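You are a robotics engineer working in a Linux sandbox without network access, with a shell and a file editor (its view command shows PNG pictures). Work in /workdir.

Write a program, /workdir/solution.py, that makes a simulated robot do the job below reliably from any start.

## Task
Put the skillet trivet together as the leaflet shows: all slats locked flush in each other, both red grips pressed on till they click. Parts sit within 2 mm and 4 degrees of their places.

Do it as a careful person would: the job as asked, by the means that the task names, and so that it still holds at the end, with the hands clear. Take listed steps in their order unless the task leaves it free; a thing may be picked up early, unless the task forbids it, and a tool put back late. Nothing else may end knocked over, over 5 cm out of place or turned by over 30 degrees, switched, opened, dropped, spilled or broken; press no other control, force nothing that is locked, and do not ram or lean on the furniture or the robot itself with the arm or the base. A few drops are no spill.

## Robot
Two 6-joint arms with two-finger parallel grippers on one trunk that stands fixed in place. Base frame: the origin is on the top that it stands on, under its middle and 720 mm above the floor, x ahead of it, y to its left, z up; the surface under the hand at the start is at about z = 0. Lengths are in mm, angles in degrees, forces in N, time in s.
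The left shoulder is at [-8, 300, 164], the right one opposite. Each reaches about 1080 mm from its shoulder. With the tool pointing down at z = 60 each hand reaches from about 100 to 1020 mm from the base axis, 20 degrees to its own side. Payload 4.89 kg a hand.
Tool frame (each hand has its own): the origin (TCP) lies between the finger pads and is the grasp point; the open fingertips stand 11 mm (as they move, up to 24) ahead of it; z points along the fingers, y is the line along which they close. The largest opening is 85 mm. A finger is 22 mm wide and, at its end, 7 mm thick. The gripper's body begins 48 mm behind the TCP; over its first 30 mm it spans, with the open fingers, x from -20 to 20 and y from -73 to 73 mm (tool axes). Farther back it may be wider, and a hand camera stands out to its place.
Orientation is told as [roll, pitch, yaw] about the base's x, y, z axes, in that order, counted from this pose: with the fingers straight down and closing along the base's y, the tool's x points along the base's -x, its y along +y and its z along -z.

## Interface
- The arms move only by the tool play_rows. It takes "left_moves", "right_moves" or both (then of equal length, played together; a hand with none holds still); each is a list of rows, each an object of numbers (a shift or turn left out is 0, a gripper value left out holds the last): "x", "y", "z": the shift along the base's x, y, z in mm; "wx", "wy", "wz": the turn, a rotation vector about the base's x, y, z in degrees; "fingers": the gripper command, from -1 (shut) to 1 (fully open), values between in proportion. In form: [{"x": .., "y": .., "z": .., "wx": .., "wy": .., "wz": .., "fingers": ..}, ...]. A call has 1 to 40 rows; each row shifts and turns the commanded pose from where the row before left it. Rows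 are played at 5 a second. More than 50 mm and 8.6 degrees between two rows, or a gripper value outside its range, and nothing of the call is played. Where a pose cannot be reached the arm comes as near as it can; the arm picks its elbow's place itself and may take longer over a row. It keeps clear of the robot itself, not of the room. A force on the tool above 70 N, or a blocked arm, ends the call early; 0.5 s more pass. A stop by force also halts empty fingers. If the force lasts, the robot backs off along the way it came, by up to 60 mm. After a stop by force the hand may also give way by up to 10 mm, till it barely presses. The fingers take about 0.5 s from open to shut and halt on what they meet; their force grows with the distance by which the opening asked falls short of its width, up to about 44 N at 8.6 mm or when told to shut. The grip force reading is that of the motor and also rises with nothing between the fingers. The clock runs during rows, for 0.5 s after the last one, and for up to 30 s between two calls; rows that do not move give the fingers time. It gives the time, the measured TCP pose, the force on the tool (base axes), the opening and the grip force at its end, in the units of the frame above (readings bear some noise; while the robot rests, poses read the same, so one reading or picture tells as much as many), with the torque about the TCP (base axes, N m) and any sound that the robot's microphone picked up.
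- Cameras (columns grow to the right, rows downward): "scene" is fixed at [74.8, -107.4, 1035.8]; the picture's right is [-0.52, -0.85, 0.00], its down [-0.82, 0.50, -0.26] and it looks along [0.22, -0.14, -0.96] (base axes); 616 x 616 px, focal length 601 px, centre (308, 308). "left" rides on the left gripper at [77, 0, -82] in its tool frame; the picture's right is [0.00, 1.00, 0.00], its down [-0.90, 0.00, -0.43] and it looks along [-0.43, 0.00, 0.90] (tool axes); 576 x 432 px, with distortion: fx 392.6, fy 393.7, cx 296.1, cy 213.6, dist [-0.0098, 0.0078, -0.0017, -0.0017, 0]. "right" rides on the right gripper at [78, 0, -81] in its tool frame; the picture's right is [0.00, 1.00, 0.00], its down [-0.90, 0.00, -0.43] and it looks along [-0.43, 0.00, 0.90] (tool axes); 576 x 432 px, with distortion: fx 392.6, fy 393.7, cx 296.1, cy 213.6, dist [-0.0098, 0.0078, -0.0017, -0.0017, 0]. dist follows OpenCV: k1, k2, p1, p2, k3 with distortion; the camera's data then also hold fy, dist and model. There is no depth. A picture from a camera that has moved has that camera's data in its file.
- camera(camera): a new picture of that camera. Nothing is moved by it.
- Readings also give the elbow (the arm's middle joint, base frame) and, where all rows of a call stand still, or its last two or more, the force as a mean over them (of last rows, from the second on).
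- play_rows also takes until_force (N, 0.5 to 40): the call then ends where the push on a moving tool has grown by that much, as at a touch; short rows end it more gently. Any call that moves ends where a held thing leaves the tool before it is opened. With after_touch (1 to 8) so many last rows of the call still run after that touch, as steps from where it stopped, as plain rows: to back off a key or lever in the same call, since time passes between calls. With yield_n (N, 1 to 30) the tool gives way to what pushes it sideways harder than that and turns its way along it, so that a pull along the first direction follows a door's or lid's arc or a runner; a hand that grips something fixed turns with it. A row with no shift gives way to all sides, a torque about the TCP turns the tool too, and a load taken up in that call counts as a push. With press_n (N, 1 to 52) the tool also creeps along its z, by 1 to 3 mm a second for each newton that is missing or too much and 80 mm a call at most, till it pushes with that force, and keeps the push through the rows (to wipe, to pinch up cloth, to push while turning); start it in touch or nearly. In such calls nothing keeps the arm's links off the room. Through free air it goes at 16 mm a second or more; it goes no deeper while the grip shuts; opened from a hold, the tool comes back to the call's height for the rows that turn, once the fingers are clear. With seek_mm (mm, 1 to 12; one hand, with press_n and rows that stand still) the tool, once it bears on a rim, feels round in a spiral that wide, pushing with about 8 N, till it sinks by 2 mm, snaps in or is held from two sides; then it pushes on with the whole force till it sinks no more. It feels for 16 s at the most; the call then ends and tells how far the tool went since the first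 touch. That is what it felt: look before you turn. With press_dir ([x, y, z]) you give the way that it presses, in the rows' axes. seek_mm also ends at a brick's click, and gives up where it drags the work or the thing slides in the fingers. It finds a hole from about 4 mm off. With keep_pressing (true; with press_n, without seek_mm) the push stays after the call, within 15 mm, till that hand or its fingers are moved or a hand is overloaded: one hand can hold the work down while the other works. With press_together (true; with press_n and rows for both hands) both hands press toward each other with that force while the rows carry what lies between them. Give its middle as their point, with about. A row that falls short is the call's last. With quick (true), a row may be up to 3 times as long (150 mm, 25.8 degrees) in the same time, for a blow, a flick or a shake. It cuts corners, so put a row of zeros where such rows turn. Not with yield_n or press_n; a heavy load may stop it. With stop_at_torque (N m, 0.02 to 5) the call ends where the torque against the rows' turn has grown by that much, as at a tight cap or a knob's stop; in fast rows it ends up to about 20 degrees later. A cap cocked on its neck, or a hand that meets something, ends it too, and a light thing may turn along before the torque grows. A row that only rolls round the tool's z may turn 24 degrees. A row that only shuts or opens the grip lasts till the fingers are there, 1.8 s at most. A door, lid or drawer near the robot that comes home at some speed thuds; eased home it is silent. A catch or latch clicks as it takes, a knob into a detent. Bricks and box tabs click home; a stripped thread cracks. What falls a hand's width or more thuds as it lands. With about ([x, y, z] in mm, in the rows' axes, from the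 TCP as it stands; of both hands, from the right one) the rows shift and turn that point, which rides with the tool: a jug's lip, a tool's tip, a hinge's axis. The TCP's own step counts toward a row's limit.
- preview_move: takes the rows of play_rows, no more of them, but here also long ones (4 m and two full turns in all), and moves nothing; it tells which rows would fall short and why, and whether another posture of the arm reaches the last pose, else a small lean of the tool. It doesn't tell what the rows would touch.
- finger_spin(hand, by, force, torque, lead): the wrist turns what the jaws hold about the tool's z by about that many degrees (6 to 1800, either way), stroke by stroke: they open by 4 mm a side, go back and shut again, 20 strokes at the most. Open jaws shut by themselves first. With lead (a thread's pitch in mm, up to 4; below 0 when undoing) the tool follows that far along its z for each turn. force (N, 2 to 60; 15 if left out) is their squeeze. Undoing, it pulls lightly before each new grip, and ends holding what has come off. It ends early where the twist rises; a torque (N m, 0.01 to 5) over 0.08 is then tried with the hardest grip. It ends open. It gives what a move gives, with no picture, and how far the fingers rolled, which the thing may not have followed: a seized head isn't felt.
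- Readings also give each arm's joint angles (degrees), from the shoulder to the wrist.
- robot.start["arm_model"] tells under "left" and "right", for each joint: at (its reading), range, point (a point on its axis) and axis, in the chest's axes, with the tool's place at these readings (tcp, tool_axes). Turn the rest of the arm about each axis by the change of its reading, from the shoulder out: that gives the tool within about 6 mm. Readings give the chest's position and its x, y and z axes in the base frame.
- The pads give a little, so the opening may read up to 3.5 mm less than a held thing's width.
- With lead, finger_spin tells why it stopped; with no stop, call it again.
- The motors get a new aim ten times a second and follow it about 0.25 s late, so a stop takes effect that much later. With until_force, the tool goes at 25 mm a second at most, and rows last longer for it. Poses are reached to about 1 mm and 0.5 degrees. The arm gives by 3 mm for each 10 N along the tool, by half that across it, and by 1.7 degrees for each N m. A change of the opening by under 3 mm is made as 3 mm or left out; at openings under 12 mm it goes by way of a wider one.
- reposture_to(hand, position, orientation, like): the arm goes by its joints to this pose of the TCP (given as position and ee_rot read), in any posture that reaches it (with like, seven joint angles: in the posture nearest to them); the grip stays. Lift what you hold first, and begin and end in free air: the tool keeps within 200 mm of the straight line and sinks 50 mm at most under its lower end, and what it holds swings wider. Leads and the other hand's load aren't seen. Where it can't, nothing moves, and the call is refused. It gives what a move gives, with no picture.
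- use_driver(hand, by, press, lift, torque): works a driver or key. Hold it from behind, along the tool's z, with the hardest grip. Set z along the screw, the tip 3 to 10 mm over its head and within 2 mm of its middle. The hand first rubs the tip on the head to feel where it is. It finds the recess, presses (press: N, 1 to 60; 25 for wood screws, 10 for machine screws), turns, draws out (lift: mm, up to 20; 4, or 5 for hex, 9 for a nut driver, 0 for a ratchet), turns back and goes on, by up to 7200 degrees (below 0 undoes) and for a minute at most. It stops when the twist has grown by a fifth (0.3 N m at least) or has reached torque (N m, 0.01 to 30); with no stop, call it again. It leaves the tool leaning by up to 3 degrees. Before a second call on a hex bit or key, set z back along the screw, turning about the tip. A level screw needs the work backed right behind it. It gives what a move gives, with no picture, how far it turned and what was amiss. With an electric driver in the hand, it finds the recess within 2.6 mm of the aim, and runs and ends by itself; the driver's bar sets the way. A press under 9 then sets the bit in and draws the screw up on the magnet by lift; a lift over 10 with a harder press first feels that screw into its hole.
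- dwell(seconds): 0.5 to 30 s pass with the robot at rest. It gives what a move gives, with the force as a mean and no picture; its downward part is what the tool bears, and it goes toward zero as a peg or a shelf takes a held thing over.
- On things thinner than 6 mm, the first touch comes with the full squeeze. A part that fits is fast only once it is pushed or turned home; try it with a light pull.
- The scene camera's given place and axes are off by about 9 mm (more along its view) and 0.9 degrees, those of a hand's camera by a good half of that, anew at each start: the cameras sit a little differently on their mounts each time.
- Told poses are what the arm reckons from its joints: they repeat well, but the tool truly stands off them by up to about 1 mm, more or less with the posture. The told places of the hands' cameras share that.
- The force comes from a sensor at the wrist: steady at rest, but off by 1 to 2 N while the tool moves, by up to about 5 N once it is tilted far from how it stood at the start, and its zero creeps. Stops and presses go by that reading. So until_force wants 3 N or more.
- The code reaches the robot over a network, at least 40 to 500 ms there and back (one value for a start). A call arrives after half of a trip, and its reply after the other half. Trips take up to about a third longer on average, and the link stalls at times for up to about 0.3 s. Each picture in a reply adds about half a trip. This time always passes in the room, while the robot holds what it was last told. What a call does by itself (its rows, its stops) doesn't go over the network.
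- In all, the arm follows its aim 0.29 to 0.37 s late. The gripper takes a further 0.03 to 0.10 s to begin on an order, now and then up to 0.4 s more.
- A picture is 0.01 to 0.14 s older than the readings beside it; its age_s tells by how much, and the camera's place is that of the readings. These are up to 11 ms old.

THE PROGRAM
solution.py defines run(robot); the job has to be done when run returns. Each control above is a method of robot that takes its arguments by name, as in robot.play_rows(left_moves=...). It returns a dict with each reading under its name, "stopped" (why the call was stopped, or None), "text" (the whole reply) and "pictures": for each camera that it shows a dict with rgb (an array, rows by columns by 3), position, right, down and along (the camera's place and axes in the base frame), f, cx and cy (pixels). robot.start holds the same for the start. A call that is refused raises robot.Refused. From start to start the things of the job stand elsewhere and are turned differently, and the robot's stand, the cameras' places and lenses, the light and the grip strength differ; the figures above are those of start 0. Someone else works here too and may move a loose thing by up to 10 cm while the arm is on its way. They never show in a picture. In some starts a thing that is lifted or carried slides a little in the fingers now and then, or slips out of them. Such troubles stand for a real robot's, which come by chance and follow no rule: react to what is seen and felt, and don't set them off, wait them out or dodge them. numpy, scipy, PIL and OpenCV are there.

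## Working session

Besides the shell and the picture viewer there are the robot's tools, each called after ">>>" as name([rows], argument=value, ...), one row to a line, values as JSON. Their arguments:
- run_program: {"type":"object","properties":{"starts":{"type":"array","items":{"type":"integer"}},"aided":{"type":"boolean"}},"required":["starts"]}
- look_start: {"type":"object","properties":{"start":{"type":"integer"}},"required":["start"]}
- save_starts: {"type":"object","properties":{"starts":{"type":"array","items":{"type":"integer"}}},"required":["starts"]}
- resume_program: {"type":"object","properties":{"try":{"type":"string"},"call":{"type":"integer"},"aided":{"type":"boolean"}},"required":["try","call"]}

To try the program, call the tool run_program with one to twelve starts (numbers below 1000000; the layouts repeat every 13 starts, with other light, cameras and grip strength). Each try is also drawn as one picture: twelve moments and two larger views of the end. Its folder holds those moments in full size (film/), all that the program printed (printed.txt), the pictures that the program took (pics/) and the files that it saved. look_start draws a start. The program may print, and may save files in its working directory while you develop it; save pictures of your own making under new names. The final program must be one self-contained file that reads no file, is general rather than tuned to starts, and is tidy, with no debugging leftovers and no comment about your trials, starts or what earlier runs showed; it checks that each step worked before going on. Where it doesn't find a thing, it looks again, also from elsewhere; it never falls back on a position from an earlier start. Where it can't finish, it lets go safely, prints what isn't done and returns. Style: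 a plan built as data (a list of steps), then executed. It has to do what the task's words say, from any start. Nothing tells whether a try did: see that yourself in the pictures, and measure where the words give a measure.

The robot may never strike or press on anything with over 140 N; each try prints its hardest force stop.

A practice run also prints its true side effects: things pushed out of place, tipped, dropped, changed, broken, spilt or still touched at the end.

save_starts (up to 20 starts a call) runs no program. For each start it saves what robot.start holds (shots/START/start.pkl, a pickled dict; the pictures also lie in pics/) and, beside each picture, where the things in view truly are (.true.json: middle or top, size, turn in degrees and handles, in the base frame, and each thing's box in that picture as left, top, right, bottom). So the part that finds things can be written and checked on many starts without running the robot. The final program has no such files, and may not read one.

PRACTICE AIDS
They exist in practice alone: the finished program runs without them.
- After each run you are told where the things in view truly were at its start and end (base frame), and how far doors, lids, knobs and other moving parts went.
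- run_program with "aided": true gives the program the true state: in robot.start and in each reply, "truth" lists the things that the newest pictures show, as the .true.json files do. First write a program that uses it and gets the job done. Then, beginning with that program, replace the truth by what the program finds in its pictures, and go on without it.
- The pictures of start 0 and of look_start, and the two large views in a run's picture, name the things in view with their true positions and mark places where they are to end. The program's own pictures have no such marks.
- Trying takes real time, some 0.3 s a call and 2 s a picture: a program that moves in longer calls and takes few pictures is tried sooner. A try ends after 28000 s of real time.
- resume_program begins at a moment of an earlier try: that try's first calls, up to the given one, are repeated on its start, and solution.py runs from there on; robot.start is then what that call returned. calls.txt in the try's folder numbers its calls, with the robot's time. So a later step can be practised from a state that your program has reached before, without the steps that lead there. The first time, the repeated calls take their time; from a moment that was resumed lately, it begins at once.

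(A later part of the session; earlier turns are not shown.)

```bash
cd /workdir && cat dev/src/85_handling.py dev/src/90_job.py dev/src/99_run.py
```

```text
# ---------------------------------------------------------------- choosing an arm and a hold

CARRY_HEIGHT = CLUTTER + 8.0        # of a carried part's underside
FITTING_DEPTH = {"pale": 13.0, "dark": 7.5, "red": 12.0}    # how far down a part the fingers may go to seat it
FLIPS = np.array([np.eye(4), turn("z", 180)])


def hold_on(part, offset, lean, depth, gap):
    """The tool's pose in the part's frame, with the lowest corner of the fingertips that far under its top."""
    pose, tip = turn("y", lean) @ FINGERS_DOWN, finger_reach(gap)
    lowest = place(pose, np.array([[-11, 0, tip], [11, 0, tip]]))[:, 2].min()
    return shift(offset - place(pose, (tip - 4) * UP)[0], 0, part.half[2] - depth - lowest) @ pose


def lowest_tip(tool, gap):
    return place(tool, finger_boxes(gap)[0])[:, 2].min()


def lifted(tools, part):
    """The tool poses that carry the part, given those that hold it where it is."""
    return shift(z=CARRY_HEIGHT - part.corners()[:, 2].min()) @ tools


def tipped(part, degrees):
    """The pose, in its own frame, of the part tipped over one of its lower edges."""
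    angle = np.radians(abs(degrees))
    return shift(z=part.half[2] * (np.cos(angle) - 1) + part.half[1] * np.sin(angle)) @ turn("x", degrees)


@dataclass
class Handling:
    """One way to take a part and to put it somewhere."""
    cost: float
    arm: Arm
    part: Thing
    grasp: np.ndarray       # the tool's pose in the part's frame
    tip: np.ndarray         # how the shutting fingers tip the part, where they have to come aslant
    opening: int
    target: Thing

    def take(self, pose):
        """The tool pose that takes the part, if that lies at pose."""
        return pose @ self.tip @ self.grasp


class Chooser:
    """Weighs the ways in which the arms could move a part."""

    def __init__(self, arms, planner, scene):
        self.arms, self.planner, self.scene = arms, planner, scene
        self.random = np.random.default_rng(2)

    @staticmethod
    def holds(arm, part, fitting):
        """Holds, with the angles by which they tip the part, and their costs.

        For fitting, the camera has to show the part's end.
        """
        half = part.half[0]
        if fitting:
            offsets = [x for x in np.arange(-2, 3) * (20 if part.kind == GRIP else PITCH) if abs(x) < half - 5]
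            choices = product(offsets, (0, 10, -10, 20, -20), [0])
        else:
            choices = product(np.linspace(14 - half, half - 14, 7), (0, 15, -15, 30, -30, 42, -42), (0, 22, -22))
        offsets, leans, tips = np.array(list(choices)).T
        depths = np.where(tips, 12, FITTING_DEPTH[part.kind.colour] if fitting else 2 * part.half[2] - 4.5)
        holds = np.array([hold_on(part, *choice, 2 * part.half[1]) for choice in zip(offsets, leans, depths)])
        end = np.array([-half, 0, part.half[2]])
        cameras = holds @ arm.mount
        sight = place_each(inverse(cameras), end[None])[:, 0]
        costs = (0.3 * np.abs(leans) + 0.6 * np.abs(tips) + 0.04 * np.abs(offsets)
                 + 0.08 * np.abs(cameras[:, 0, 3] - end[0]) + 15 * (offsets + half < 45))
        keep = (np.abs(sight[:, 1]) < 0.49 * sight[:, 2]) & (offsets + half > 30) | (not fitting)
        return holds[keep], tips[keep], costs[keep]

    def tightness(self, arm, tools, part, gap):
        """What it costs to be near the limits at these poses and over them."""
        margin = np.min([self.planner.clearance(arm, poses, gap, dip_under=part.corners()[:, 2].max())
                         for poses in (tools, lifted(tools, part))], axis=0)
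        return np.where(margin > 0, 0.4 * np.maximum(18 - margin, 0), np.inf)

    def finger_room(self, tools, part, gap):
        """The gap between the open fingers and the parts beside the one to be taken."""
        corners = np.concatenate(finger_boxes(gap)[:4])
        points = place_each(tools, np.r_[corners, corners * (0, 1, 1)])
        others = [block for thing in self.scene.things if thing is not part for block in thing.blocks()]
        return np.min([np.full(len(tools), 10.0)] + [other.distance(points).min(1) for other in others
                                                    if norm(other.middle - part.middle) < 260], axis=0)

    def takes(self, part, fitting):
        """All ways to take the part, the best first."""
        ways = []
        width = round(2 * part.half[1])
        for arm in self.arms:
            holds, tips, costs = self.holds(arm, part, fitting)
            grasps = (FLIPS[:, None] @ holds).reshape(-1, 4, 4)
            tips = np.tile([tipped(part, degrees) for degrees in tips], (2, 1, 1))
            tools = part.pose @ tips @ grasps
            wide, narrow = (self.finger_room(tools, part, width + play) for play in (14, 9))
            tight = (wide < 3) & (tips[:, 2, 2] > 0.99)
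            room = np.where(tight, narrow, wide)
            costs = (np.tile(costs, 2) + self.tightness(arm, tools, part, width + 14) + 4 * tight
                     + 0.1 * effort(arm, arm.tool, tools)[0] + np.where(room > 0.5, 3 * np.maximum(4 - room, 0), np.inf))
            ways += [Handling(costs[k], arm, part, grasps[k], tips[k], width + (9 if tight[k] else 14), part)
                     for k in np.flatnonzero(np.isfinite(costs))]
        return sorted(ways, key=lambda way: way.cost)

    def onward(self, takes, target):
        """Those of the takes with which the part can be put at target, the best first."""
        ways = []
        for arm in self.arms:
            own = [way for way in takes if way.arm is arm]
            if not own:
                continue
            starts = np.array([way.take(way.part.pose) for way in own])
            puts = target.pose @ FLIPS[:, None] @ np.array([way.grasp for way in own])
            costs = np.min([self.tightness(arm, tools, target, own[0].opening)
                            + 0.15 * np.diag(effort(arm, starts, tools)) for tools in puts], axis=0)
            ways += [replace(way, cost=way.cost + cost, target=target) for way, cost in zip(own, costs) if cost < np.inf]
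        return sorted(ways, key=lambda way: way.cost)

    def fittings(self, part, target):
        return self.onward(self.takes(part, fitting=True), target)

    @staticmethod
    def varied(ways, count):
        """The best few ways for each arm and part, each with another hold."""
        groups = {}
        for way in ways:
            group = groups.setdefault((way.arm, way.part), [])
            if len(group) < count and not any(np.allclose(way.take(np.eye(4)), other.take(np.eye(4))) for other in group):
                group.append(way)
        return sorted(sum(groups.values(), []), key=lambda way: way.cost)

    def puts(self, arm, target):
        """The tool poses that would put the held part at target, the best first."""
        tools = target.pose @ FLIPS @ inverse(arm.load.pose)
        costs = self.tightness(arm, tools, target, arm.gap + 14) + 0.15 * effort(arm, arm.tool, tools)[0]
        return [tools[k] for k in costs.argsort() if np.isfinite(costs[k])]

    def free_spots(self, part, near):
        """The part at places on the bare table that leave room for the fingers, the nearest first."""
        middles = self.scene.plate.middle[:2] + self.random.uniform(-WORK_RADIUS, WORK_RADIUS, (2500, 2))
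        patch = np.array(list(product(np.linspace(-12 - part.half[0], part.half[0] + 12, 17), (-28, -14, 0, 14, 28), [0])))
        for x, y in middles[norm(middles - near[:2]).argsort()]:
            spot = part.at(level_pose(x, y, part.half[2], self.random.uniform(-180, 180)))
            points = place(spot.pose, patch)
            if self.scene.room.bare(points) and all(
                    thing.distance(points).min() > 6 for thing in self.scene.things if thing is not part):
                yield spot

    def staging(self, part, target):
        """Ways to move the part to a spot from which it can be fitted at target, the best first."""
        takes = self.takes(part, fitting=False)
        takes = [way for arm in self.arms for way in [way for way in takes if way.arm is arm][:12]]
        ways, spots = [], 0
        for spot in islice(self.free_spots(part, (part.middle + 2 * target.middle) / 3), 150 * bool(takes)):
            there = self.onward(takes, spot)
            then = there and self.fittings(spot, target)
            if then:
                ways += [replace(way, cost=way.cost + 2 * then[0].cost - 0.5 * min(len(then), 10)) for way in there]
                spots += 1
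            if spots == 10:
                break
        return sorted(ways, key=lambda way: way.cost)
# ---------------------------------------------------------------- doing the steps

GRIPPED = np.array([1.5, 1.0, 0.3, 0.3, 0.3, 0.3])      # spread of a part's pose in the fingers
SLID = np.array([8.0, 1.0, 3.0, 0.3, 4.0, 0.3])         # the same after it has slid
NUDGE = (1.5, 1.5, 0.7)                                 # by how much fitting a part may shift the plate


class Job:
    """The robot's skills for this job. Each raises Trouble where it didn't work, and can then be begun again."""

    def __init__(self, robot):
        readings = dict(robot.start)
        self.arms = [Arm(robot, hand, readings) for hand in HANDS]
        room = Room(self.arms)
        self.planner, self.scene = Planner(self.arms, room), Scene(self.arms, room)
        self.survey = Survey(self.arms, self.planner, self.scene)
        self.chooser = Chooser(self.arms, self.planner, self.scene)
        self.plate = self.scene.plate
        self.last_place = None      # of the part that was handled last

    def look(self, arm):
        view = self.scene.develop(self.scene.shoot(arm))
        return view, self.scene.watch(view, arm.held(view.tool))

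    def need_plate(self):
        if not self.scene.plate_known and not self.survey.search(self.plate.middle, lambda: self.scene.plate_known):
            raise Trouble("the plate is nowhere to be seen")

    def pick(self, ways):
        """Takes a part up in the first of these ways that has a free route, and returns that way or None."""
        for way in self.chooser.varied(ways, 4):
            way.arm.grip(way.opening)
            take = way.take(way.part.pose)
            if self.planner.travel(way.arm, lifted(take, way.part), then=[take]):
                break
        else:
            return None
        arm, part = way.arm, way.part
        self.last_place = part.middle
        view, fits = self.look(arm)
        if part not in fits:
            self.scene.remove(part)
            raise Trouble(f"the {part.kind.name} isn't where it lay")
        part = part.at(levelled(part.at(self.scene.seen(view, part))))
        take = way.take(part.pose)
        arm.settle(lifted(take, part))
        self.scene.remove(way.part)
        if arm.lower(take[2, 3], force=8, step=5):
            raise Trouble(f"the fingers met something beside the {part.kind.name}")
        arm.grip(0)
        if abs(arm.gap - 2 * part.half[1]) > 2.5:
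            raise Trouble(f"the fingers didn't get hold of the {part.kind.name}")
        off = (inverse(take) @ arm.tool)[:3, 3] * (1, 0, 1)
        arm.load = part.at(shift(*-off) @ inverse(way.grasp))
        arm.rise(lifted(take, part)[2, 3])
        return way

    def carry(self, arm, target):
        """Brings the held part over target, and tells whether that could be done."""
        return any(self.planner.travel(arm, lifted(put, target), then=[put]) for put in self.chooser.puts(arm, target))

    def put_at(self, arm, pose):
        """The tool pose, near the present one, that would put the held part at pose."""
        tools = pose @ FLIPS @ inverse(arm.load.pose)
        return max(tools, key=lambda tool: tool[:3, 1] @ arm.tool[:3, 1])

    def release(self, arm, play):
        part, = arm.held(arm.tool)
        arm.load = None
        arm.grip(2 * part.half[1] + play)
        arm.rise(arm.tool[2, 3] + CARRY_HEIGHT + 2 - lowest_tip(arm.tool, arm.gap))
        return part

    def set_down(self, arm, spots):
        """Puts the held part on the first of these free spots that the arm can get to."""
        spot = next((spot for spot in spots if self.carry(arm, spot)), None)
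        if spot is None:
            raise Trouble("there is no free spot to put the part down")
        arm.lower(self.put_at(arm, spot.pose)[2, 3] - 1.5, force=6)
        part = self.release(arm, 14)
        self.last_place = part.middle
        self.scene.add(part.at(levelled(part)), (3, 3, 2))

    def stage(self, part, target):
        """Moves the part to a spot from which it can be fitted at target, and tells whether there was a way."""
        ways = self.chooser.staging(part, target)
        way = self.pick(ways)
        if way is not None:
            self.set_down(way.arm, dict.fromkeys(other.target for other in [way] + ways))
        return way is not None

    def fetch(self, slot):
        """Gets a part for the slot into a hand that can fit it, by way of a free spot if need be."""
        for _ in range(3):
            if not self.scene.loose(slot.kind) and not self.survey.search(
                    self.plate.middle if self.last_place is None else self.last_place,
                    lambda: self.scene.loose(slot.kind)):
                raise Trouble(f"no {slot.kind.name} is to be seen")
            target, parts = self.plate.seated(slot), self.scene.loose(slot.kind)
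            way = self.pick(sorted((way for part in parts for way in self.chooser.fittings(part, target)),
                                   key=lambda way: way.cost))
            if way is not None:
                return way.arm
            if not any(self.stage(part, target) for part in parts):
                self.survey.look_round(parts[0].middle)
        raise Trouble(f"no arm can bring a {slot.kind.name} to its place")

    def measure_load(self, arm, view):
        """Finds out from the view whether and how the part has slid in the fingers."""
        held, = arm.held(view.tool)
        still, slid = fit(view, held, GRIPPED, reach=(3, 2, 0.5, 0.5)), fit(view, held, SLID, reach=(22, 2, 5, 0.5))
        result = still if still.ends_found and still.support > slid.support - 0.15 else slid
        if not result.ends_found or result.support < 0.5:
            raise Trouble(f"the {held.kind.name} doesn't sit well in the fingers")
        arm.load = held.at(inverse(view.tool) @ result.thing.pose)

    def aim(self, arm, slot):
        """Lines the held part up over its slot by sight, and returns the tool pose that seats it."""
        for _ in range(4):
            view = self.scene.develop(self.scene.shoot(arm))
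            self.measure_load(arm, view)
            if self.scene.watch_plate(view, arm.held(view.tool)) is None:
                if arm.tool[2, 3] > 120:
                    self.scene.remove(self.plate)
                if not self.scene.plate_known:
                    raise Trouble("the plate isn't where it lay")
                if not self.planner.travel(arm, shift(z=70) @ arm.tool):
                    raise Trouble("the plate can't be seen from over its slot")
                continue
            target = Thing(slot.kind, self.scene.seen(view, self.plate) @ slot_pose(slot))
            put = self.put_at(arm, target.pose)
            error = pose_twist(inverse(lifted(put, target)) @ arm.tool)
            if norm((lifted(put, target) - arm.tool)[:2, 3]) < 5 and norm(error[3:]) < 3:
                arm.settle(lifted(put, target))
                return put
            if not self.carry(arm, target):
                raise Trouble("the slot is out of this arm's reach")
        raise Trouble(f"the {slot.kind.name} doesn't line up with its slot")

    def insert(self, arm, slot):
        """Lowers the held part into its slot as far as the fingers can follow, and lets go."""
        put = self.aim(arm, slot)
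        depth = put[2, 3] + (max(CLUTTER + 1 - lowest_tip(put, arm.gap), 0) if slot.kind.colour == "dark" else -1.5)
        arm.snapped = False
        arm.lower(depth, force=12)
        self.scene.tracker.put(self.plate, NUDGE)
        if arm.tool[2, 3] - depth > (6.5 if slot.kind == GRIP else 5.0):
            raise Trouble(f"the {slot.kind.name} didn't go into its slot")
        self.release(arm, 10)
        self.plate.filled.append(slot)

    def press(self, arm, slot):
        """Presses a part home with shut fingers, and tells by how much it still stands proud."""
        part = self.plate.seated(slot)
        arm.grip(0)
        along = place(inverse(part.pose), arm.tool[:3, 3] + finger_reach(0) * arm.tool[:3, 2])[0]
        spots = np.array([shift(*(-share * along * part.pose[:3, 0])) @ arm.tool for share in (1, 0.5, 0)])
        spots[:, 2, 3] += part.corners()[:, 2].max() - lowest_tip(arm.tool, 0)
        free = self.planner.clearance(arm, spots, 0, dip_under=CLUTTER) > -3
        spot = spots[np.append(free[:-1], True).argmax()]
        arm.move(shift(z=CARRY_HEIGHT + 2 - part.corners()[:, 2].max()) @ spot)
        for force in (20, 40) if slot.kind == GRIP else (15,):
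            arm.lower(spot[2, 3] - 20, force, step=2)
            if arm.snapped:
                break
        proud = arm.tool[2, 3] - spot[2, 3]
        arm.rise(arm.tool[2, 3] + 14)
        self.scene.tracker.put(self.plate, NUDGE)
        return proud

    def check(self, arm, slot):
        """Whether a picture shows the part in its slot."""
        points = np.r_[self.plate.seated(slot).top(), place(self.plate.pose, rim_edges().points[::6])]
        view = self.survey.inspect([arm], points, (180, 230))
        fits = self.scene.watch(view)
        part = Thing(slot.kind, self.scene.seen(view, self.plate) @ slot_pose(slot))
        result = fit(view, part, (1.5, 1.0, 0.4, 0.3, 0.3, 0.7))
        return result, pose_twist(inverse(part.pose) @ result.thing.pose)

    def seat(self, slot):
        """Gets a part into the slot and makes sure that it is home."""
        self.need_plate()
        arm = next((arm for arm in self.arms if arm.load is not None), None) or self.fetch(slot)
        if not self.carry(arm, self.plate.seated(slot)):
            self.set_down(arm, islice(self.chooser.free_spots(arm.load, arm.tool[:3, 3]), 40))
            raise Trouble("the slot is out of this arm's reach")
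        self.insert(arm, slot)
        self.press(arm, slot)
        self.check(arm, slot)

    def recover(self):
        """Gets both hands up out of any contact, and notes a part that is no longer held."""
        for arm in self.arms:
            if arm.load is not None and arm.gap < 2 * arm.load.half[1] - 4:
                self.last_place, arm.load = arm.tool[:3, 3], None
            if arm.load is None and arm.gap > 3 and lowest_tip(arm.tool, arm.gap) < CLUTTER:
                arm.grip(arm.gap + 6)
            lowest = min([lowest_tip(arm.tool, arm.gap)] + [part.corners()[:, 2].min() for part in arm.held(arm.tool)])
            arm.rise(arm.tool[2, 3] + CARRY_HEIGHT + 1 - lowest)
# ---------------------------------------------------------------- the plan

@dataclass
class Step:
    name: str
    action: object
    arguments: tuple = ()
    tries: int = 3


def make_plan(job):
    return [Step("find the plate", job.survey.find_plate),
            *(Step(f"look at the room on the {arm.hand}", job.survey.look_aside, (arm,)) for arm in job.arms),
            *(Step(f"calibrate the {arm.hand} camera", job.survey.calibrate, (arm,)) for arm in job.arms),
            Step("look behind the plate", job.survey.look_past_plate),
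            Step("find the parts", job.survey.find_parts),
            *(Step(f"seat part {number}, a {slot.kind.name}", job.seat, (slot,), 5)
              for number, slot in enumerate(SLOTS, 1))]


def attempt(job, step, refused):
    """Does the step, beginning again after any trouble, and tells whether it worked."""
    for tried in range(step.tries):
        try:
            if tried:
                job.recover()
            step.action(*step.arguments)
            return True
        except (Trouble, refused) as trouble:
            print(f"{step.name}: {trouble}")
    return False


def run(robot):
    job = Job(robot)
    plan = make_plan(job)
    for done, step in enumerate(plan):
        if not attempt(job, step, robot.Refused):
            print("Not done:", "; ".join(left.name for left in plan[done:]))
            return
    print("The trivet is put together.")
```

```bash
cd /workdir && cat dev/log.py dev/off.py dev/lg.sh dev/ed.py dev/build.py dev/mocks.sh
```

```text
# ---- dev logging (not part of the final program)
import sys,pickle,time,os
np.set_printoptions(precision=2,suppress=True,linewidth=200)
_L=open('log.txt','w',buffering=1); _t0=time.time(); _S={'n':0,'calls':0,'clock':0,'truth':None,'shots':[]}
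import builtins
_print=builtins.print
def L(*a): _print(f"[{_S['calls']}|{_S['clock']:.0f}]",*a,file=_L)
def st(T): return np.r_[T[:3,3],tool_angles(T)].round(1).tolist()
def nm(t): return ''.join(w[0] for w in t.kind.name.split())+('' if t.roll==0 else f'/{t.roll}')+f"({t.middle[0]:.1f},{t.middle[1]:.1f},{t.middle[2]:.1f})@{heading(t.pose):.1f}"
class Spy:
    def __init__(s,r): s.r=r; s.start=r.start; s.Refused=r.Refused
    def __getattr__(s,name):
        def f(**kw):
            rep=getattr(s.r,name)(**kw); _S['calls']+=1
            if rep.get('clock'): _S['clock']=rep['clock']
            if rep.get('truth'): _S['truth']=rep['truth']
            if name=='preview_move':
                if 'fall short' in rep['text']: L('PREVIEW',rep['text'][:200])
            elif name!='camera':
                h='left' if 'left_moves' in kw else 'right'; rows=kw.get(h+'_moves',[])
                ex=[l for l in rep['text'].split('\n') if l.startswith('heard')]
                L(' ',h[0],len(rows),{k:v for k,v in kw.items() if not k.endswith('moves')} or '',rep[h+'_position'],rep[h+'_ee_rot'],'F',rep[h+'_ft_force'],'gap',rep[h+'_finger_gap'],(rep['stopped'] or '')[:110],ex or '')
            return rep
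        return f
def wrap(cls,name,after):
    f=getattr(cls,name)
    def g(*a,**k):
        t=time.process_time(); r=f(*a,**k); after(r,time.process_time()-t,*a,**k); return r
    setattr(cls,name,g)
def terr(t):
    best=None
    for q in _S['truth'] or []:
        n={'trivet plate':'plate','trivet grip':'red grip'}.get(q['name'],q['name'])
        if n==t.kind.name:
            e=np.r_[t.middle[:2]-q['centre'][:2],wrapped(heading(t.pose)-q['yaw']-(90 if t.kind==GRIP else 0),180)]
            if best is None or norm(e[:2])<norm(best[:2]): best=e
    return '' if best is None else f'err{best.round(1).tolist()}'
def _shot(r,dt,s,arm,tool=None):
    if tool is None:
        r.n=_S['n']; _S['n']+=1; L('SHOT',r.n,arm.hand,st(r.tool))
        d=dict(vars(r)); d['picture']=dict(r.picture); d['picture']['rgb']=cv2.imencode('.png',np.asarray(r.picture['rgb']))[1]
        d.update(correction=s.tracker.correction(arm.hand),tint=s.tints[arm.hand],truth=_S['truth'],things=[(t.kind.name,t.pose,t.roll,[SLOTS.index(k) for k in t.filled]) for t in s.things],load=arm.load and (arm.load.kind.name,arm.load.pose,arm.load.roll))
        pickle.dump(d,open(f'shot{r.n:03d}.pkl','wb'))
wrap(Scene,'shoot',_shot)
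wrap(Scene,'watch_plate',lambda r,dt,s,v,*a:L('   plate',r and f'{r.in_view:.2f} {r.support:.2f} {nm(s.plate)} {terr(s.plate)}','known' if s.plate_known else 'UNKNOWN',s.tracker.correction(v.hand),s.tracker.mount_spread(v.hand).max().round(2)))
wrap(Scene,'watch_parts',lambda r,dt,s,v,*a:L('   parts',len(r),'of',len(s.parts),'hints',len(s.hints),f'{dt:.1f}s'))
wrap(Scene,'add',lambda r,dt,s,p,*a:L('   +',nm(p),terr(p)))
wrap(Scene,'remove',lambda r,dt,s,p:L('   -',nm(p)))
wrap(Planner,'route',lambda r,dt,s,arm,goal,round_other:(r is None or len(r)>2 or dt>.5) and L('  route',arm.hand,st(goal),r and len(r),round_other,f'{dt:.1f}s'))
wrap(Planner,'make_way',lambda r,dt,s,arm,*a:L('  make_way',arm.hand,r,f'{dt:.1f}s'))
_P=[]
def print(*a): L('PRINT',*a); _P.append(' '.join(map(str,a))[:110])
wrap(Job,'pick',lambda r,dt,s,ways:L('NO PICK',len(ways)) if r is None else L('PICKED',r.arm.hand,nm(r.part),f'cost {r.cost:.1f}','grasp',st(r.grasp),'open',r.opening))
wrap(Job,'measure_load',lambda r,dt,s,arm,v:L('   load',st(inverse(arm.load.pose))))
wrap(Job,'aim',lambda r,dt,s,arm,slot:L('AIM',SLOTS.index(slot),st(r),'now',st(arm.tool)))
wrap(Job,'press',lambda r,dt,s,arm,slot:L('PRESS proud',round(r,2),arm.snapped))
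wrap(Job,'check',lambda r,dt,s,arm,slot:L('CHECK',SLOTS.index(slot),f'{r[0].in_view:.2f} {r[0].support:.2f} ends {r[0].ends_found},{r[0].ends_missing}',r[1]))
wrap(Chooser,'staging',lambda r,dt,s,p,t:L('STAGING',nm(p),[(w.arm.hand,round(w.cost),nm(w.target)) for w in r[:2]],f'{dt:.1f}s'))
_run=run
_attempt=attempt
def attempt(job,step,refused):
    L('STEP',step.name); ok=_attempt(job,step,refused)
    if not ok and step.name.startswith('seat') and not any(a.load for a in job.arms) and _S.setdefault('skips',0)<2: _S['skips']+=1; print('SKIPPED',step.name); return True
    return ok
wrap(Job,'__init__',lambda r,dt,s,robot:_S.update(job=s))
def dump(name):
    j=_S['job']; room=j.scene.room; rd={k:v for k,v in j.arms[0].readings.items()}
    pickle.dump(dict(height=room.height,outline=room.outline,things=[(t.kind.name,t.pose,t.roll,[SLOTS.index(k) for k in t.filled]) for t in j.scene.things],readings=rd,mounts=[a.mount for a in j.arms],state=j.scene.tracker.state[:12]),open(name,'wb'))
wrap(Survey,'find_parts',lambda r,dt,s:(dump('survey.pkl'),L('SURVEY done',len(s.scene.parts))))
def run(robot):
    try: _run(Spy(robot))
    finally: dump('end.pkl'); _print(len(_P)-1,'troubles;',_P[-2:],_S['n'],'shots; real',round(time.time()-_t0),'cpu',round(time.process_time()))
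# offline helpers: exec this
import sys,glob,pickle,time,json
for _f in sorted(glob.glob('/workdir/dev/src/*.py')): exec(compile(open(_f).read(),_f,'exec'))
np.set_printoptions(precision=2,suppress=True,linewidth=170)
SH={'left':np.array([60,420,164.]),'right':np.array([60,-420,164.])}
def tool_of(last,h): return shift(*last[h+'_position'])@turn('xyz',last[h+'_ee_rot'])@FINGERS_DOWN
def shot(run,n):
    d=pickle.load(open(glob.glob((run if run[0]=='/' else f'/workdir/runs/{run}*')+f'/shot{n:03d}.pkl')[0],'rb')); d['picture']['rgb']=cv2.imdecode(d['picture']['rgb'],-1)
    s=Shot.__new__(Shot); s.__dict__.update(d)
    s.things=[Thing(KN[k],p,r,[SLOTS[i] for i in f]) for k,p,r,f in d['things']]
    s.load=d['load'] and Thing(KN[d['load'][0]],d['load'][1],d['load'][2]); return s
def sview(s,corr=None,margin=6):
    v=View(s,s.correction if corr is None else corr,margin); v.develop(s.tint); return v
def mkview(pic,h,last,delta=np.zeros(6),tint=None,margin=5):
    rd=dict(last); arms=[Arm.__new__(Arm) for _ in range(2)]
    for a,k in zip(arms,(h,'left' if h=='right' else 'right')): a.hand=k; a.readings=rd; a.shoulder=SH[k]; a.load=None
    arms[0].mount=inverse(arms[0].tool)@camera_pose(pic)
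    v=View(Shot(*arms,pic),delta,margin); v.develop(tint); return v
def heightmap(height,outline,things=()):
    im=cv2.applyColorMap((height/270*255).astype('u1'),cv2.COLORMAP_JET); im=cv2.resize(im,None,fx=3,fy=3,interpolation=cv2.INTER_NEAREST)
    px=lambda p:(((p[:,:2]-ROOM_LOW[:2])/CELL+.5)*3)[:,::-1].round().astype('i4')
    cv2.polylines(im,[px(outline)],True,(255,255,255))
    for t in things: cv2.polylines(im,[cv2.convexHull(px(t.corners()))],True,(0,255,0) if t.kind.colour=='pale' else (255,255,0))
    return np.ascontiguousarray(im[::-1,::-1])
KN={k.name:k for k in PART_KINDS}; KN['plate']=PLATE; KN['trivet grip']=GRIP; KN['trivet plate']=PLATE
def tthing(t):
    k=KN[t['name']]; c=t['centre']
    return Thing(k,level_pose(c[0],c[1],4 if k==PLATE else c[2],t['yaw']+(90 if k==GRIP else 0)))
def tthings(T): return [tthing(t) for t in T if t['name'] in KN]
def draw(v,things=(),sc=1,mask=True,gamma=.7,col=(0,255,0)):
    im=((v.rgb[...,::-1]/255.)**gamma*255).astype('u1'); im=cv2.resize(im,None,fx=sc,fy=sc,interpolation=cv2.INTER_CUBIC)
    if mask:
        cs,_=cv2.findContours((v.clear<.5).astype('u1'),cv2.RETR_LIST,cv2.CHAIN_APPROX_NONE); cv2.drawContours(im,[(c*sc).astype('i4') for c in cs],-1,(255,0,255))
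    for t in things:
        p=Probe(v,t,[]); 
        if not len(p.pixels): continue
        o,f=p.residuals(1.5)
        for q,ok in zip((p.pixels+.5)*sc-.5,f&(abs(o)<1.2+.4*p.scale+1.5*p.slack)): cv2.circle(im,(int(round(q[0])),int(round(q[1]))),0 if sc==1 else 1,col if ok else (0,0,255),-1)
    return im
def mont(ims,cols,out='/tmp/a.png'):
    ims=list(ims)
    while len(ims)%cols: ims.append(np.zeros_like(ims[0]))
    cv2.imwrite(out,np.vstack([np.hstack(ims[i:i+cols]) for i in range(0,len(ims),cols)]))
def oldlog(run):
    for e in pickle.load(open(f'/workdir/runs/{run}/log.pkl','rb')):
        if e[1]!='scene': yield e[0],e[1],e[2]['pictures'][e[1]],e[3],e[2].get('truth',[])
exec(open('/workdir/dev/layouts.py').read())
def allpics():
    for i in range(13):
        s=pickle.load(open(f'/workdir/shots/{i}/start.pkl','rb'))
        for h in('left','right'): yield f's{i}{h[0]}',h,s['pictures'][h],s,tthings(layout(i))
    for r in (0,2,3,5,9,11):
        for k,(n,h,pic,last,T) in enumerate(oldlog(f'007_start{r}')): yield f'r{r}.{k}{h[0]}',h,pic,last,tthings(T)

def loadjob(path):
    S=pickle.load(open(glob.glob(path)[0],'rb'))
    class R: start=S['readings']
    j=Job(R); room=j.scene.room; room.height=S['height']; room.widen(S['outline']); room.measure()
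    for a,m in zip(j.arms,S['mounts']): a.mount=m
    for k,p,r,f in S['things']:
        if k=='plate': j.plate.pose=p; j.plate.filled[:]=[SLOTS[i] for i in f]; j.scene.tracker.put(j.plate)
        else: j.scene.add(Thing(KN[k],p,r))
    return j
def terms(planner,*a,**k):
    import inspect,textwrap
    src=open('/workdir/dev/src/76_planner.py').read(); src=textwrap.dedent(src[src.index('    def clearance'):src.index('    @staticmethod\n    def apart')]).replace('np.min([','np.array([').replace('], axis=0)','])')
    g=dict(globals()); exec(src,g); return g['clearance'](planner,*a,**k).T
TERMS='slack floor grip-trunk cam-trunk foot wrist-trunk otherbase otherbase2 head headwrist wall wall2'.split()
#!/bin/bash
# lg.sh run from to : log lines of calls from..to
awk -F'[][|]' -v a=$2 -v b=$3 '$2>=a && $2<=b' /workdir/runs/$1*/log.txt | sed 's/: the force on the tool changed by as much as was asked.*/ TOUCH/; s/known \[.*//; s/\.0\([],]\)/\1/g; s/, /,/g; s/{.until_force.: \([0-9]*\)}/uf\1/' | cut -c1-${W:-150}
def sub(f,*pairs):
    import glob
    f=glob.glob('/workdir/dev/src/'+f+'*')[0] if not f.endswith('.py') else f
    s=open(f).read()
    for a,b in zip(pairs[::2],pairs[1::2]):
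        assert a in s,(f,a)
        s=s.replace(a,b)
    open(f,'w').write(s)
def between(f,a,b,new):
    import glob
    f=glob.glob('/workdir/dev/src/'+f+'*')[0] if not f.endswith('.py') else f
    s=open(f).read(); i=s.index(a); j=s.index(b,i) if b else len(s)
    open(f,'w').write(s[:i]+new+s[j:])
"""build.py [dev-file ...]: concatenates dev/src (+ dev files) into solution.py"""
import sys,glob
def source(extra=()):
    return '\n\n'.join(open(f).read().rstrip('\n')+'\n' for f in sorted(glob.glob('/workdir/dev/src/*.py'))+list(extra))
if __name__=='__main__':
    open('/workdir/solution.py','w').write(source(['/workdir/dev/'+a for a in sys.argv[1:]]))
#!/bin/bash
# mocks.sh "layouts" opts...
L="$1"; shift
echo $L | tr ' ' '\n' | xargs -P2 -I{} sh -c "timeout 280 python3 /workdir/dev/mock.py {} $* > /tmp/mock{}.out 2>&1"
for i in $L; do tail -n 40 /tmp/mock$i.out | cut -c1-130 | uniq -c | sed 's/^ *//' | grep -v "put together" | tail -${T:-6}; done
```

```bash
cd /workdir && for s in 6 7 11 12; do echo "=== $s"; grep -E "PRINT|PRESS|CHECK" runs/012_start$s/log.txt | sed 's/PRESS proud/P/; s/False//' | awk '/ P /{printf "%s ", $0; next} {print}' | cut -c1-150; done
```

```text
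=== 6
[143|276] P -0.06  [146|280] CHECK 0 0.96 0.93 ends 2,0 [-0.27  0.21 -0.1  -0.01  0.03 -0.03]
[167|315] P 0.09  [172|323] CHECK 1 1.00 0.89 ends 2,0 [-0.    0.02 -0.08  0.   -0.02 -0.01]
[197|365] P -0.73  [200|368] CHECK 2 1.00 0.93 ends 2,0 [-0.48 -0.24 -0.03 -0.01  0.02  0.01]
[221|405] P -0.96  [224|410] CHECK 3 1.00 0.84 ends 2,0 [ 0.42 -0.05 -0.03  0.01 -0.    0.05]
[256|468] P -1.36  [259|471] CHECK 4 1.00 0.92 ends 2,0 [ 0.2   0.02  0.02 -0.02  0.    0.07]
[304|566] P -0.96  [307|569] CHECK 5 1.00 0.96 ends 2,0 [-0.07 -0.3  -0.01  0.02 -0.   -0.14]
[330|608] P 0.04  [333|612] CHECK 6 1.00 0.88 ends 2,0 [ 0.18 -0.2  -0.06  0.   -0.05 -0.06]
[353|645] P 0.07  [358|651] CHECK 7 0.94 0.68 ends 1,1 [-0.56  0.08 -0.06 -0.    0.02  0.06]
[381|690] P -0.58  [384|693] CHECK 8 0.90 0.84 ends 2,0 [ 0.21 -0.35 -0.14  0.01  0.12  0.03]
[409|734] P -0.73  [412|737] CHECK 9 0.95 0.87 ends 2,0 [ 0.36 -0.39 -0.04 -0.02 -0.1  -0.15]
[432|770] P -0.07  [437|775] CHECK 10 0.81 0.89 ends 1,0 [-1.18  0.08 -0.01  0.    0.01 -0.05]
[464|820] PRINT seat part 12, a short dark slat: the short dark slat isn't where it lay
[490|859] P 6.83  [493|866] CHECK 11 1.00 0.52 ends 2,0 [ 0.13 -2.73  0.26  0.04 -0.01  0.11]
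[519|910] P -0.44 True [522|913] CHECK 12 1.00 1.00 ends 2,0 [ 0.29  0.01 -0.01  0.    0.01  0.05]
[568|991] P -0.74 True [571|993] CHECK 13 1.00 1.00 ends 2,0 [-0.46  0.14 -0.04 -0.01 -0.03 -0.42]
[571|993] PRINT The trivet is put together.
=== 7
[96|163] P 0.02  [99|167] CHECK 0 1.00 0.96 ends 2,0 [-0.03 -0.28 -0.05  0.01 -0.02 -0.01]
[124|208] P 0.06  [127|214] CHECK 1 1.00 0.87 ends 2,0 [ 0.02 -0.05 -0.08  0.    0.03 -0.1 ]
[146|248] P 0.27  [151|255] CHECK 2 1.00 0.95 ends 2,0 [ 0.1  -0.21 -0.1   0.    0.04 -0.  ]
[172|295] P -0.43  [177|300] CHECK 3 1.00 0.84 ends 2,0 [-0.24 -0.3   0.01  0.02  0.    0.  ]
[197|337] P -0.46  [200|341] CHECK 4 1.00 0.97 ends 2,0 [ 0.41 -0.19  0.04  0.01  0.02 -0.  ]
[229|403] PRINT seat part 6, a short pale slat: no arm can bring a short pale slat to its place
[255|468] PRINT seat part 6, a short pale slat: no arm can bring a short pale slat to its place
[291|540] PRINT seat part 6, a short pale slat: no arm can bring a short pale slat to its place
[316|607] PRINT seat part 6, a short pale slat: no arm can bring a short pale slat to its place
[344|689] PRINT seat part 6, a short pale slat: no arm can bring a short pale slat to its place
[344|689] PRINT SKIPPED seat part 6, a short pale slat
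[366|728] P 0.24  [369|731] CHECK 6 1.00 0.82 ends 2,0 [-0.44 -0.19 -0.08  0.   -0.02 -0.13]
[380|749] PRINT seat part 8, a long dark slat: the long dark slat slipped out of the right hand
[400|781] P -0.43  [403|786] CHECK 7 1.00 0.91 ends 2,0 [-0.48  0.17 -0.13 -0.    0.05 -0.15]
[427|829] P 0.02  [430|833] CHECK 8 1.00 0.84 ends 2,0 [-0.3   0.11 -0.17 -0.   -0.06 -0.22]
[463|886] P 6.96  [466|889] CHECK 9 0.93 0.50 ends 1,1 [-0.74 -1.24  0.05  0.02  0.01 -0.  ]
[488|928] P 0.33  [493|934] CHECK 10 1.00 0.94 ends 2,0 [ 0.11 -0.17 -0.06  0.01 -0.03 -0.07]
[515|972] P -0.47  [518|975] CHECK 11 0.89 0.94 ends 1,0 [-0.92  0.27 -0.01 -0.02  0.01  0.16]
[546|1022] P 0.56 True [549|1024] CHECK 12 1.00 1.00 ends 2,0 [ 0.19 -0.23 -0.02  0.    0.02 -0.21]
[578|1073] P -0.42 True [581|1079] CHECK 13 0.71 1.00 ends 1,0 [-0.07  0.04 -0.01 -0.   -0.01 -0.08]
[581|1079] PRINT The trivet is put together.
=== 11
[132|199] P -0.06  [135|201] CHECK 0 1.00 0.96 ends 2,0 [-0.15  0.12  0.03 -0.02 -0.02 -0.15]
[154|229] P -0.23  [157|234] CHECK 1 1.00 0.87 ends 2,0 [ 0.07  0.18  0.05  0.01 -0.01  0.03]
[183|274] P -0.9  [186|278] CHECK 2 1.00 0.84 ends 2,0 [-0.26  0.17 -0.01  0.   -0.01  0.01]
[207|310] P -0.65  [210|312] CHECK 3 1.00 0.97 ends 2,0 [ 0.08 -0.37  0.    0.   -0.01 -0.04]
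[232|347] P -0.08  [235|349] CHECK 4 0.96 0.86 ends 2,0 [-0.16 -0.07  0.07 -0.01 -0.   -0.08]
[274|407] P -0.73  [277|410] CHECK 5 1.00 0.99 ends 2,0 [-0.06 -0.27 -0.02  0.01 -0.   -0.02]
[286|424] PRINT seat part 7, a long dark slat: the long dark slat slipped out of the right hand
[309|454] P -0.25  [312|456] CHECK 6 1.00 0.93 ends 2,0 [ 0.02 -0.09 -0.06  0.01  0.   -0.01]
[324|472] PRINT seat part 8, a long dark slat: the long dark slat slipped out of the left hand
[346|501] P -0.53  [349|503] CHECK 7 1.00 0.80 ends 2,0 [ 0.51  0.05 -0.07  0.01  0.06 -0.13]
[376|538] P 6.92  [379|541] CHECK 8 1.00 0.46 ends 1,1 [ 0.93 -2.09  0.11  0.03 -0.1  -0.1 ]
[418|598] P -0.16  [421|600] CHECK 9 0.93 0.87 ends 1,0 [ 0.65  0.22 -0.   -0.01 -0.02 -0.04]
[440|628] P -0.26  [443|630] CHECK 10 1.00 0.92 ends 2,0 [-0.01 -0.43 -0.07  0.03  0.06 -0.04]
[464|659] P -0.14  [467|662] CHECK 11 1.00 0.95 ends 2,0 [-0.39 -0.23 -0.05 -0.01  0.01  0.07]
[493|698] P -0.46 True [496|700] CHECK 12 1.00 1.00 ends 2,0 [-0.19  0.1  -0.    0.    0.01 -0.13]
[524|737] P -0.66 True [527|743] CHECK 13 0.96 0.93 ends 2,0 [ 0.27  0.31 -0.05 -0.   -0.01 -0.09]
[527|743] PRINT The trivet is put together.
=== 12
[160|324] P -0.39  [163|327] CHECK 0 0.86 0.94 ends 1,0 [-0.27 -0.2  -0.01 -0.   -0.    0.  ]
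[184|366] P -0.15  [189|372] CHECK 1 1.00 0.90 ends 2,0 [-0.24  0.38 -0.08  0.   -0.01 -0.01]
[213|416] P -0.77  [216|421] CHECK 2 0.96 0.96 ends 2,0 [ 0.43 -0.17 -0.06  0.01 -0.01  0.05]
[235|455] P -0.82  [240|462] CHECK 3 0.95 0.87 ends 2,0 [ 0.26 -0.21 -0.04  0.01 -0.02 -0.06]
[262|506] P -0.39  [265|509] CHECK 4 1.00 0.86 ends 2,0 [ 0.02  0.11 -0.02 -0.01 -0.01  0.14]
[287|552] P -0.92  [292|558] CHECK 5 1.00 0.99 ends 2,0 [ 0.22 -0.22 -0.03  0.01  0.01 -0.05]
[314|597] P 0.02  [317|600] CHECK 6 0.83 0.94 ends 1,0 [ 0.95 -0.08 -0.    0.01 -0.01  0.01]
[338|639] P -0.15  [341|643] CHECK 7 1.00 0.86 ends 2,0 [ 0.5  -0.2  -0.11  0.    0.04  0.09]
[364|687] P -0.28  [367|691] CHECK 8 0.97 0.81 ends 2,0 [ 0.09 -0.19 -0.03 -0.01  0.02 -0.16]
[384|722] PRINT seat part 10, a long dark slat: the long dark slat slipped out of the left hand
[410|765] P 7.25  [413|770] CHECK 9 1.00 0.45 ends 1,1 [-0.65 -1.83  0.12  0.03  0.03 -0.02]
[437|812] P 0.02  [440|815] CHECK 10 1.00 0.93 ends 2,0 [ 0.61 -0.21 -0.14  0.    0.06 -0.  ]
[465|860] P -0.55  [468|863] CHECK 11 0.88 0.86 ends 1,0 [ 0.56  0.03 -0.01  0.   -0.    0.1 ]
[492|906] P -0.06 True [495|909] CHECK 12 1.00 1.00 ends 2,0 [-0.44 -0.3  -0.06  0.01 -0.02  0.09]
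[507|932] PRINT seat part 14, a red grip: the plate can't be seen from over its slot
[510|935] PRINT seat part 14, a red grip: the plate can't be seen from over its slot
[513|938] PRINT seat part 14, a red grip: the plate can't be seen from over its slot
[516|940] PRINT seat part 14, a red grip: the plate can't be seen from over its slot
[519|943] PRINT seat part 14, a red grip: the plate can't be seen from over its slot
[519|943] PRINT Not done: seat part 14, a red grip
```

```bash
cd /workdir && W=190 dev/lg.sh 012_start6 464 493 | grep -vE "route|make_way"; echo; W=190 dev/lg.sh 012_start11 360 379 | grep -vE "route|make_way"
```

```text
[464|820] SHOT 74 right [329,-527.3,79.1,-0.2,-9.9,178.5]
[464|820]    plate None 
[464|820]    - sds(325.9,-527,11.0)@178.5
[464|820]    parts 0 of 2 hints 1 0.1s
[464|820]    - sds(325.9,-527,11.0)@178.5
[464|820] PRINT seat part 12,a short dark slat: the short dark slat isn't where it lay
[466|824]   r 7  [392.5,-546.6,340.3] [0,-0.3,-151.8] F [0.6,0,0.2] gap 25.6  
[467|824] SHOT 75 right [392.5,-546.6,340.3,0,-0.3,-151.8]
[467|824]    plate 0.37 0.99 p(316.9,-310.2,4.0)@-89.9 err[-0.1,-0.2,0.1] 
[467|824]    + sds/90(333.8,-552.2,6.0)@-2.8 err[-0.2,-0.2,0.2]
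[467|824]    parts 1 of 3 hints 3 0.3s
[468|827]   r 3  [392.5,-546.7,339.9] [-0.1,-0.3,-151.8] F [0.4,0,0.4] gap 35.6  
[470|830]   r 8  [337.3,-552.8,67.6] [0.1,-9.8,177.4] F [0,-0.5,0.9] gap 35.6  
[471|830] SHOT 76 right [337.3,-552.8,67.6,0.1,-9.8,177.4]
[471|830]    plate None 
[471|830]    parts 1 of 3 hints 1 0.1s
[472|832]   r 2  [337.4,-552.7,67.7] [0.1,-9.7,177] F [0.2,-0.4,1] gap 35.6  
[473|833]   r 2  [337.4,-552.7,67.6] [-0.1,-10.2,177] F [-0.1,-0.3,0.6] gap 35.6  
[473|833]    - sds/90(333.7,-552,6.0)@-2.9
[474|836]   r 8 uf8 [337.5,-553.1,30.3] [-0.1,-10.2,177] F [0.2,0.6,0.6] gap 35.6  
[475|837]   r 3  [337.4,-553.1,30.3] [-0.1,-10.2,177] F [0.3,0.5,0.8] gap 22.0  
[476|839]   r 3  [337.3,-552.8,68.3] [-0.1,-10.2,177] F [0.7,0,-0.3] gap 22.0  
[476|839] PICKED right sds/90(333.7,-552,6.0)@-2.9 cost 12.4 grasp [3.5,-0,24,0,-10,180] open 36
[478|841]   r 7  [320.8,-395.1,72.6] [0.2,-10.2,179.7] F [0.3,-0.4,0.4] gap 22.0  
[479|841] SHOT 77 right [320.8,-395.1,72.6,0.2,-10.2,179.7]
[479|841]    load [4,0.2,24.3,0,-10,180]
[479|841]    plate 0.17 0.98 p(316.8,-310.1,4.0)@-89.9 err[-0.2,-0.1,0.1] 
[480|843]   r 2  [320.7,-395.2,73.4] [0.3,-10.2,-179.8] F [0.7,0.2,0.3] gap 22.0  
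[481|845]   r 2  [320.7,-395.3,74.4] [-0.2,-9.9,-179.7] F [0.7,-0.3,0.6] gap 22.0  
[482|846]   r 2  [320.8,-395.4,73.4] [-0.2,-9.9,-179.7] F [0.5,-0.3,0.2] gap 22.0  
[483|847]   r 2  [321.3,-394.5,73.1] [-0.2,-9.9,-179.7] F [0.3,-0.9,0] gap 22.0  
[483|847] AIM 11 [320.7,-394.8,43.5,-0,-10,-180] now [321.3,-394.5,73.1,-0.2,-9.9,-179.7]
[484|850]   r 6 uf12 [321,-394.4,60.4] [-0.2,-10,-179.7] F [1.1,0.4,0.7] gap 22.0 stopped in row 6 (right hand) TOUCH
[485|851]   r 3  [320.9,-394.3,60.4] [-0.2,-10,-179.7] F [0.4,0.5,0.2] gap 31.6  
[486|852]   r 2  [320.8,-394.3,64.3] [-0.2,-10,-179.7] F [0.8,0.3,0.6] gap 31.6  
[487|854]   r 3  [320.9,-394.3,64.2] [-0.2,-10,-179.7] F [0.6,0.6,0.9] gap 0.0  
[488|855]   r 2  [320.9,-394.3,65.2] [-0.2,-10,-179.7] F [1,0,0.4] gap 0.0  
[489|857]   r 15 uf15 [321.9,-394.7,62.3] [-0.2,-9.9,-179.7] F [0.9,0.1,2.1] gap 0.0 stopped in row 6 (right hand) TOUCH
[490|859]   r 2  [321.3,-394.6,76] [-0.2,-10,-179.7] F [0.2,0.7,0.6] gap 0.0  
[490|859] PRESS proud 6.83 False
[492|866]   r 30  [328.5,-266.8,229.5] [0,24,14.9] F [1.4,-0.2,-0.3] gap 0.0  
[493|866] SHOT 78 right [328.5,-266.8,229.5,-0,24,14.9]
[493|866]    plate 0.60 1.00 p(317.1,-310.3,4.0)@-89.9 err[0.1,-0.3,0.1] 
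[493|866]    parts 0 of 2 hints 1 0.1s
[493|866] CHECK 11 1.00 0.52 ends 2,0 [ 0.13 -2.73  0.26  0.04 -0.01  0.11]
[493|866] STEP seat part 13,a red grip

[360|516]   l 2  [270.2,-327.2,66.1] [0.1,-0.2,-74.5] F [0.2,0.3,0] gap 36.0  
[360|516]    - lds/90(278.9,-359.9,6.0)@-74.4
[361|518]   l 8 uf8 [270.4,-327.6,28.7] [0.1,-0.2,-74.5] F [-0.3,0.1,-0.3] gap 36.0  
[362|520]   l 3  [270.4,-327.6,28.6] [0.1,-0.3,-74.5] F [-0.2,0.3,-0.4] gap 22.0  
[363|521]   l 3  [269.3,-328,66.2] [0.1,-0.2,-74.5] F [0.5,0.2,-1.5] gap 22.0  
[363|521] PICKED left lds/90(278.9,-359.9,6.0)@-74.4 cost 5.0 grasp [-34,0,22.4,0,0,0] open 36
[365|524]   l 11  [301.5,-137.1,71.3] [-0.3,0.1,2.3] F [-0.1,0.2,-0.6] gap 22.0  
[366|524] SHOT 59 left [301.5,-137.1,71.3,-0.3,0.1,2.3]
[366|524]    load [-33.6,-0.3,22.7,0,0,0]
[366|524]    plate 0.29 0.97 p(333.4,-119.1,4.0)@-87.8 err[0.4,0.9,0.2] 
[367|526]   l 2  [300.4,-137.7,71.1] [0.3,-0.2,2.2] F [0.3,0.2,-0.8] gap 22.0  
[368|526]   l 2  [300.7,-137.7,72] [0.2,0.3,2.2] F [0.1,0,-0.6] gap 22.0  
[368|526] AIM 8 [300.2,-137.5,41.6,0,0.1,2.3] now [300.7,-137.7,72,0.2,0.3,2.2]
[369|528]   l 6 uf12 [300.9,-137.7,58.3] [-0.3,0.3,2.2] F [-0.8,0.4,6.4] gap 22.0  
[370|530]   l 3  [301,-137.7,58.3] [-0.3,0.3,2.2] F [0.1,0.3,0.2] gap 32.0  
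[371|531]   l 2  [300.7,-137.7,60.2] [-0.3,0.3,2.2] F [0,0.5,0.3] gap 32.0  
[372|532]   l 2  [300.6,-137.4,63.5] [-0.3,0.3,2.2] F [0.3,0.6,-0.8] gap 32.0  
[373|534]   l 3  [300.6,-137.4,63.5] [-0.3,0.3,2.2] F [0.2,0.4,-0.5] gap 0.0  
[374|535]   l 2  [334.1,-135.9,63.7] [-0.3,0.3,2.2] F [0,0.5,-0.5] gap 0.0  
[375|537]   l 15 uf15 [334,-136,60.9] [-0.3,0.3,2.2] F [0.3,0.7,1.4] gap 0.0 stopped in row 7 (left hand) TOUCH
[376|538]   l 2  [333.7,-135.9,74.2] [-0.3,0.3,2.2] F [-0.1,0.8,-0.7] gap 0.0  
[376|538] PRESS proud 6.92 False
[378|541]   l 6  [276.4,-164.3,230.6] [0.1,12,-24.1] F [0.3,0.6,0] gap 0.0  
[379|541] SHOT 60 left [276.4,-164.3,230.6,0.1,12,-24.1]
[379|541]    plate 0.65 0.98 p(333.1,-119.1,4.0)@-87.7 err[0.1,0.9,0.3] 
[379|541]    parts 1 of 4 hints 0 0.1s
[379|541] CHECK 8 1.00 0.46 ends 1,1 [ 0.93 -2.09  0.11  0.03 -0.1  -0.1 ]
[379|541] STEP seat part 10,a long dark slat
```

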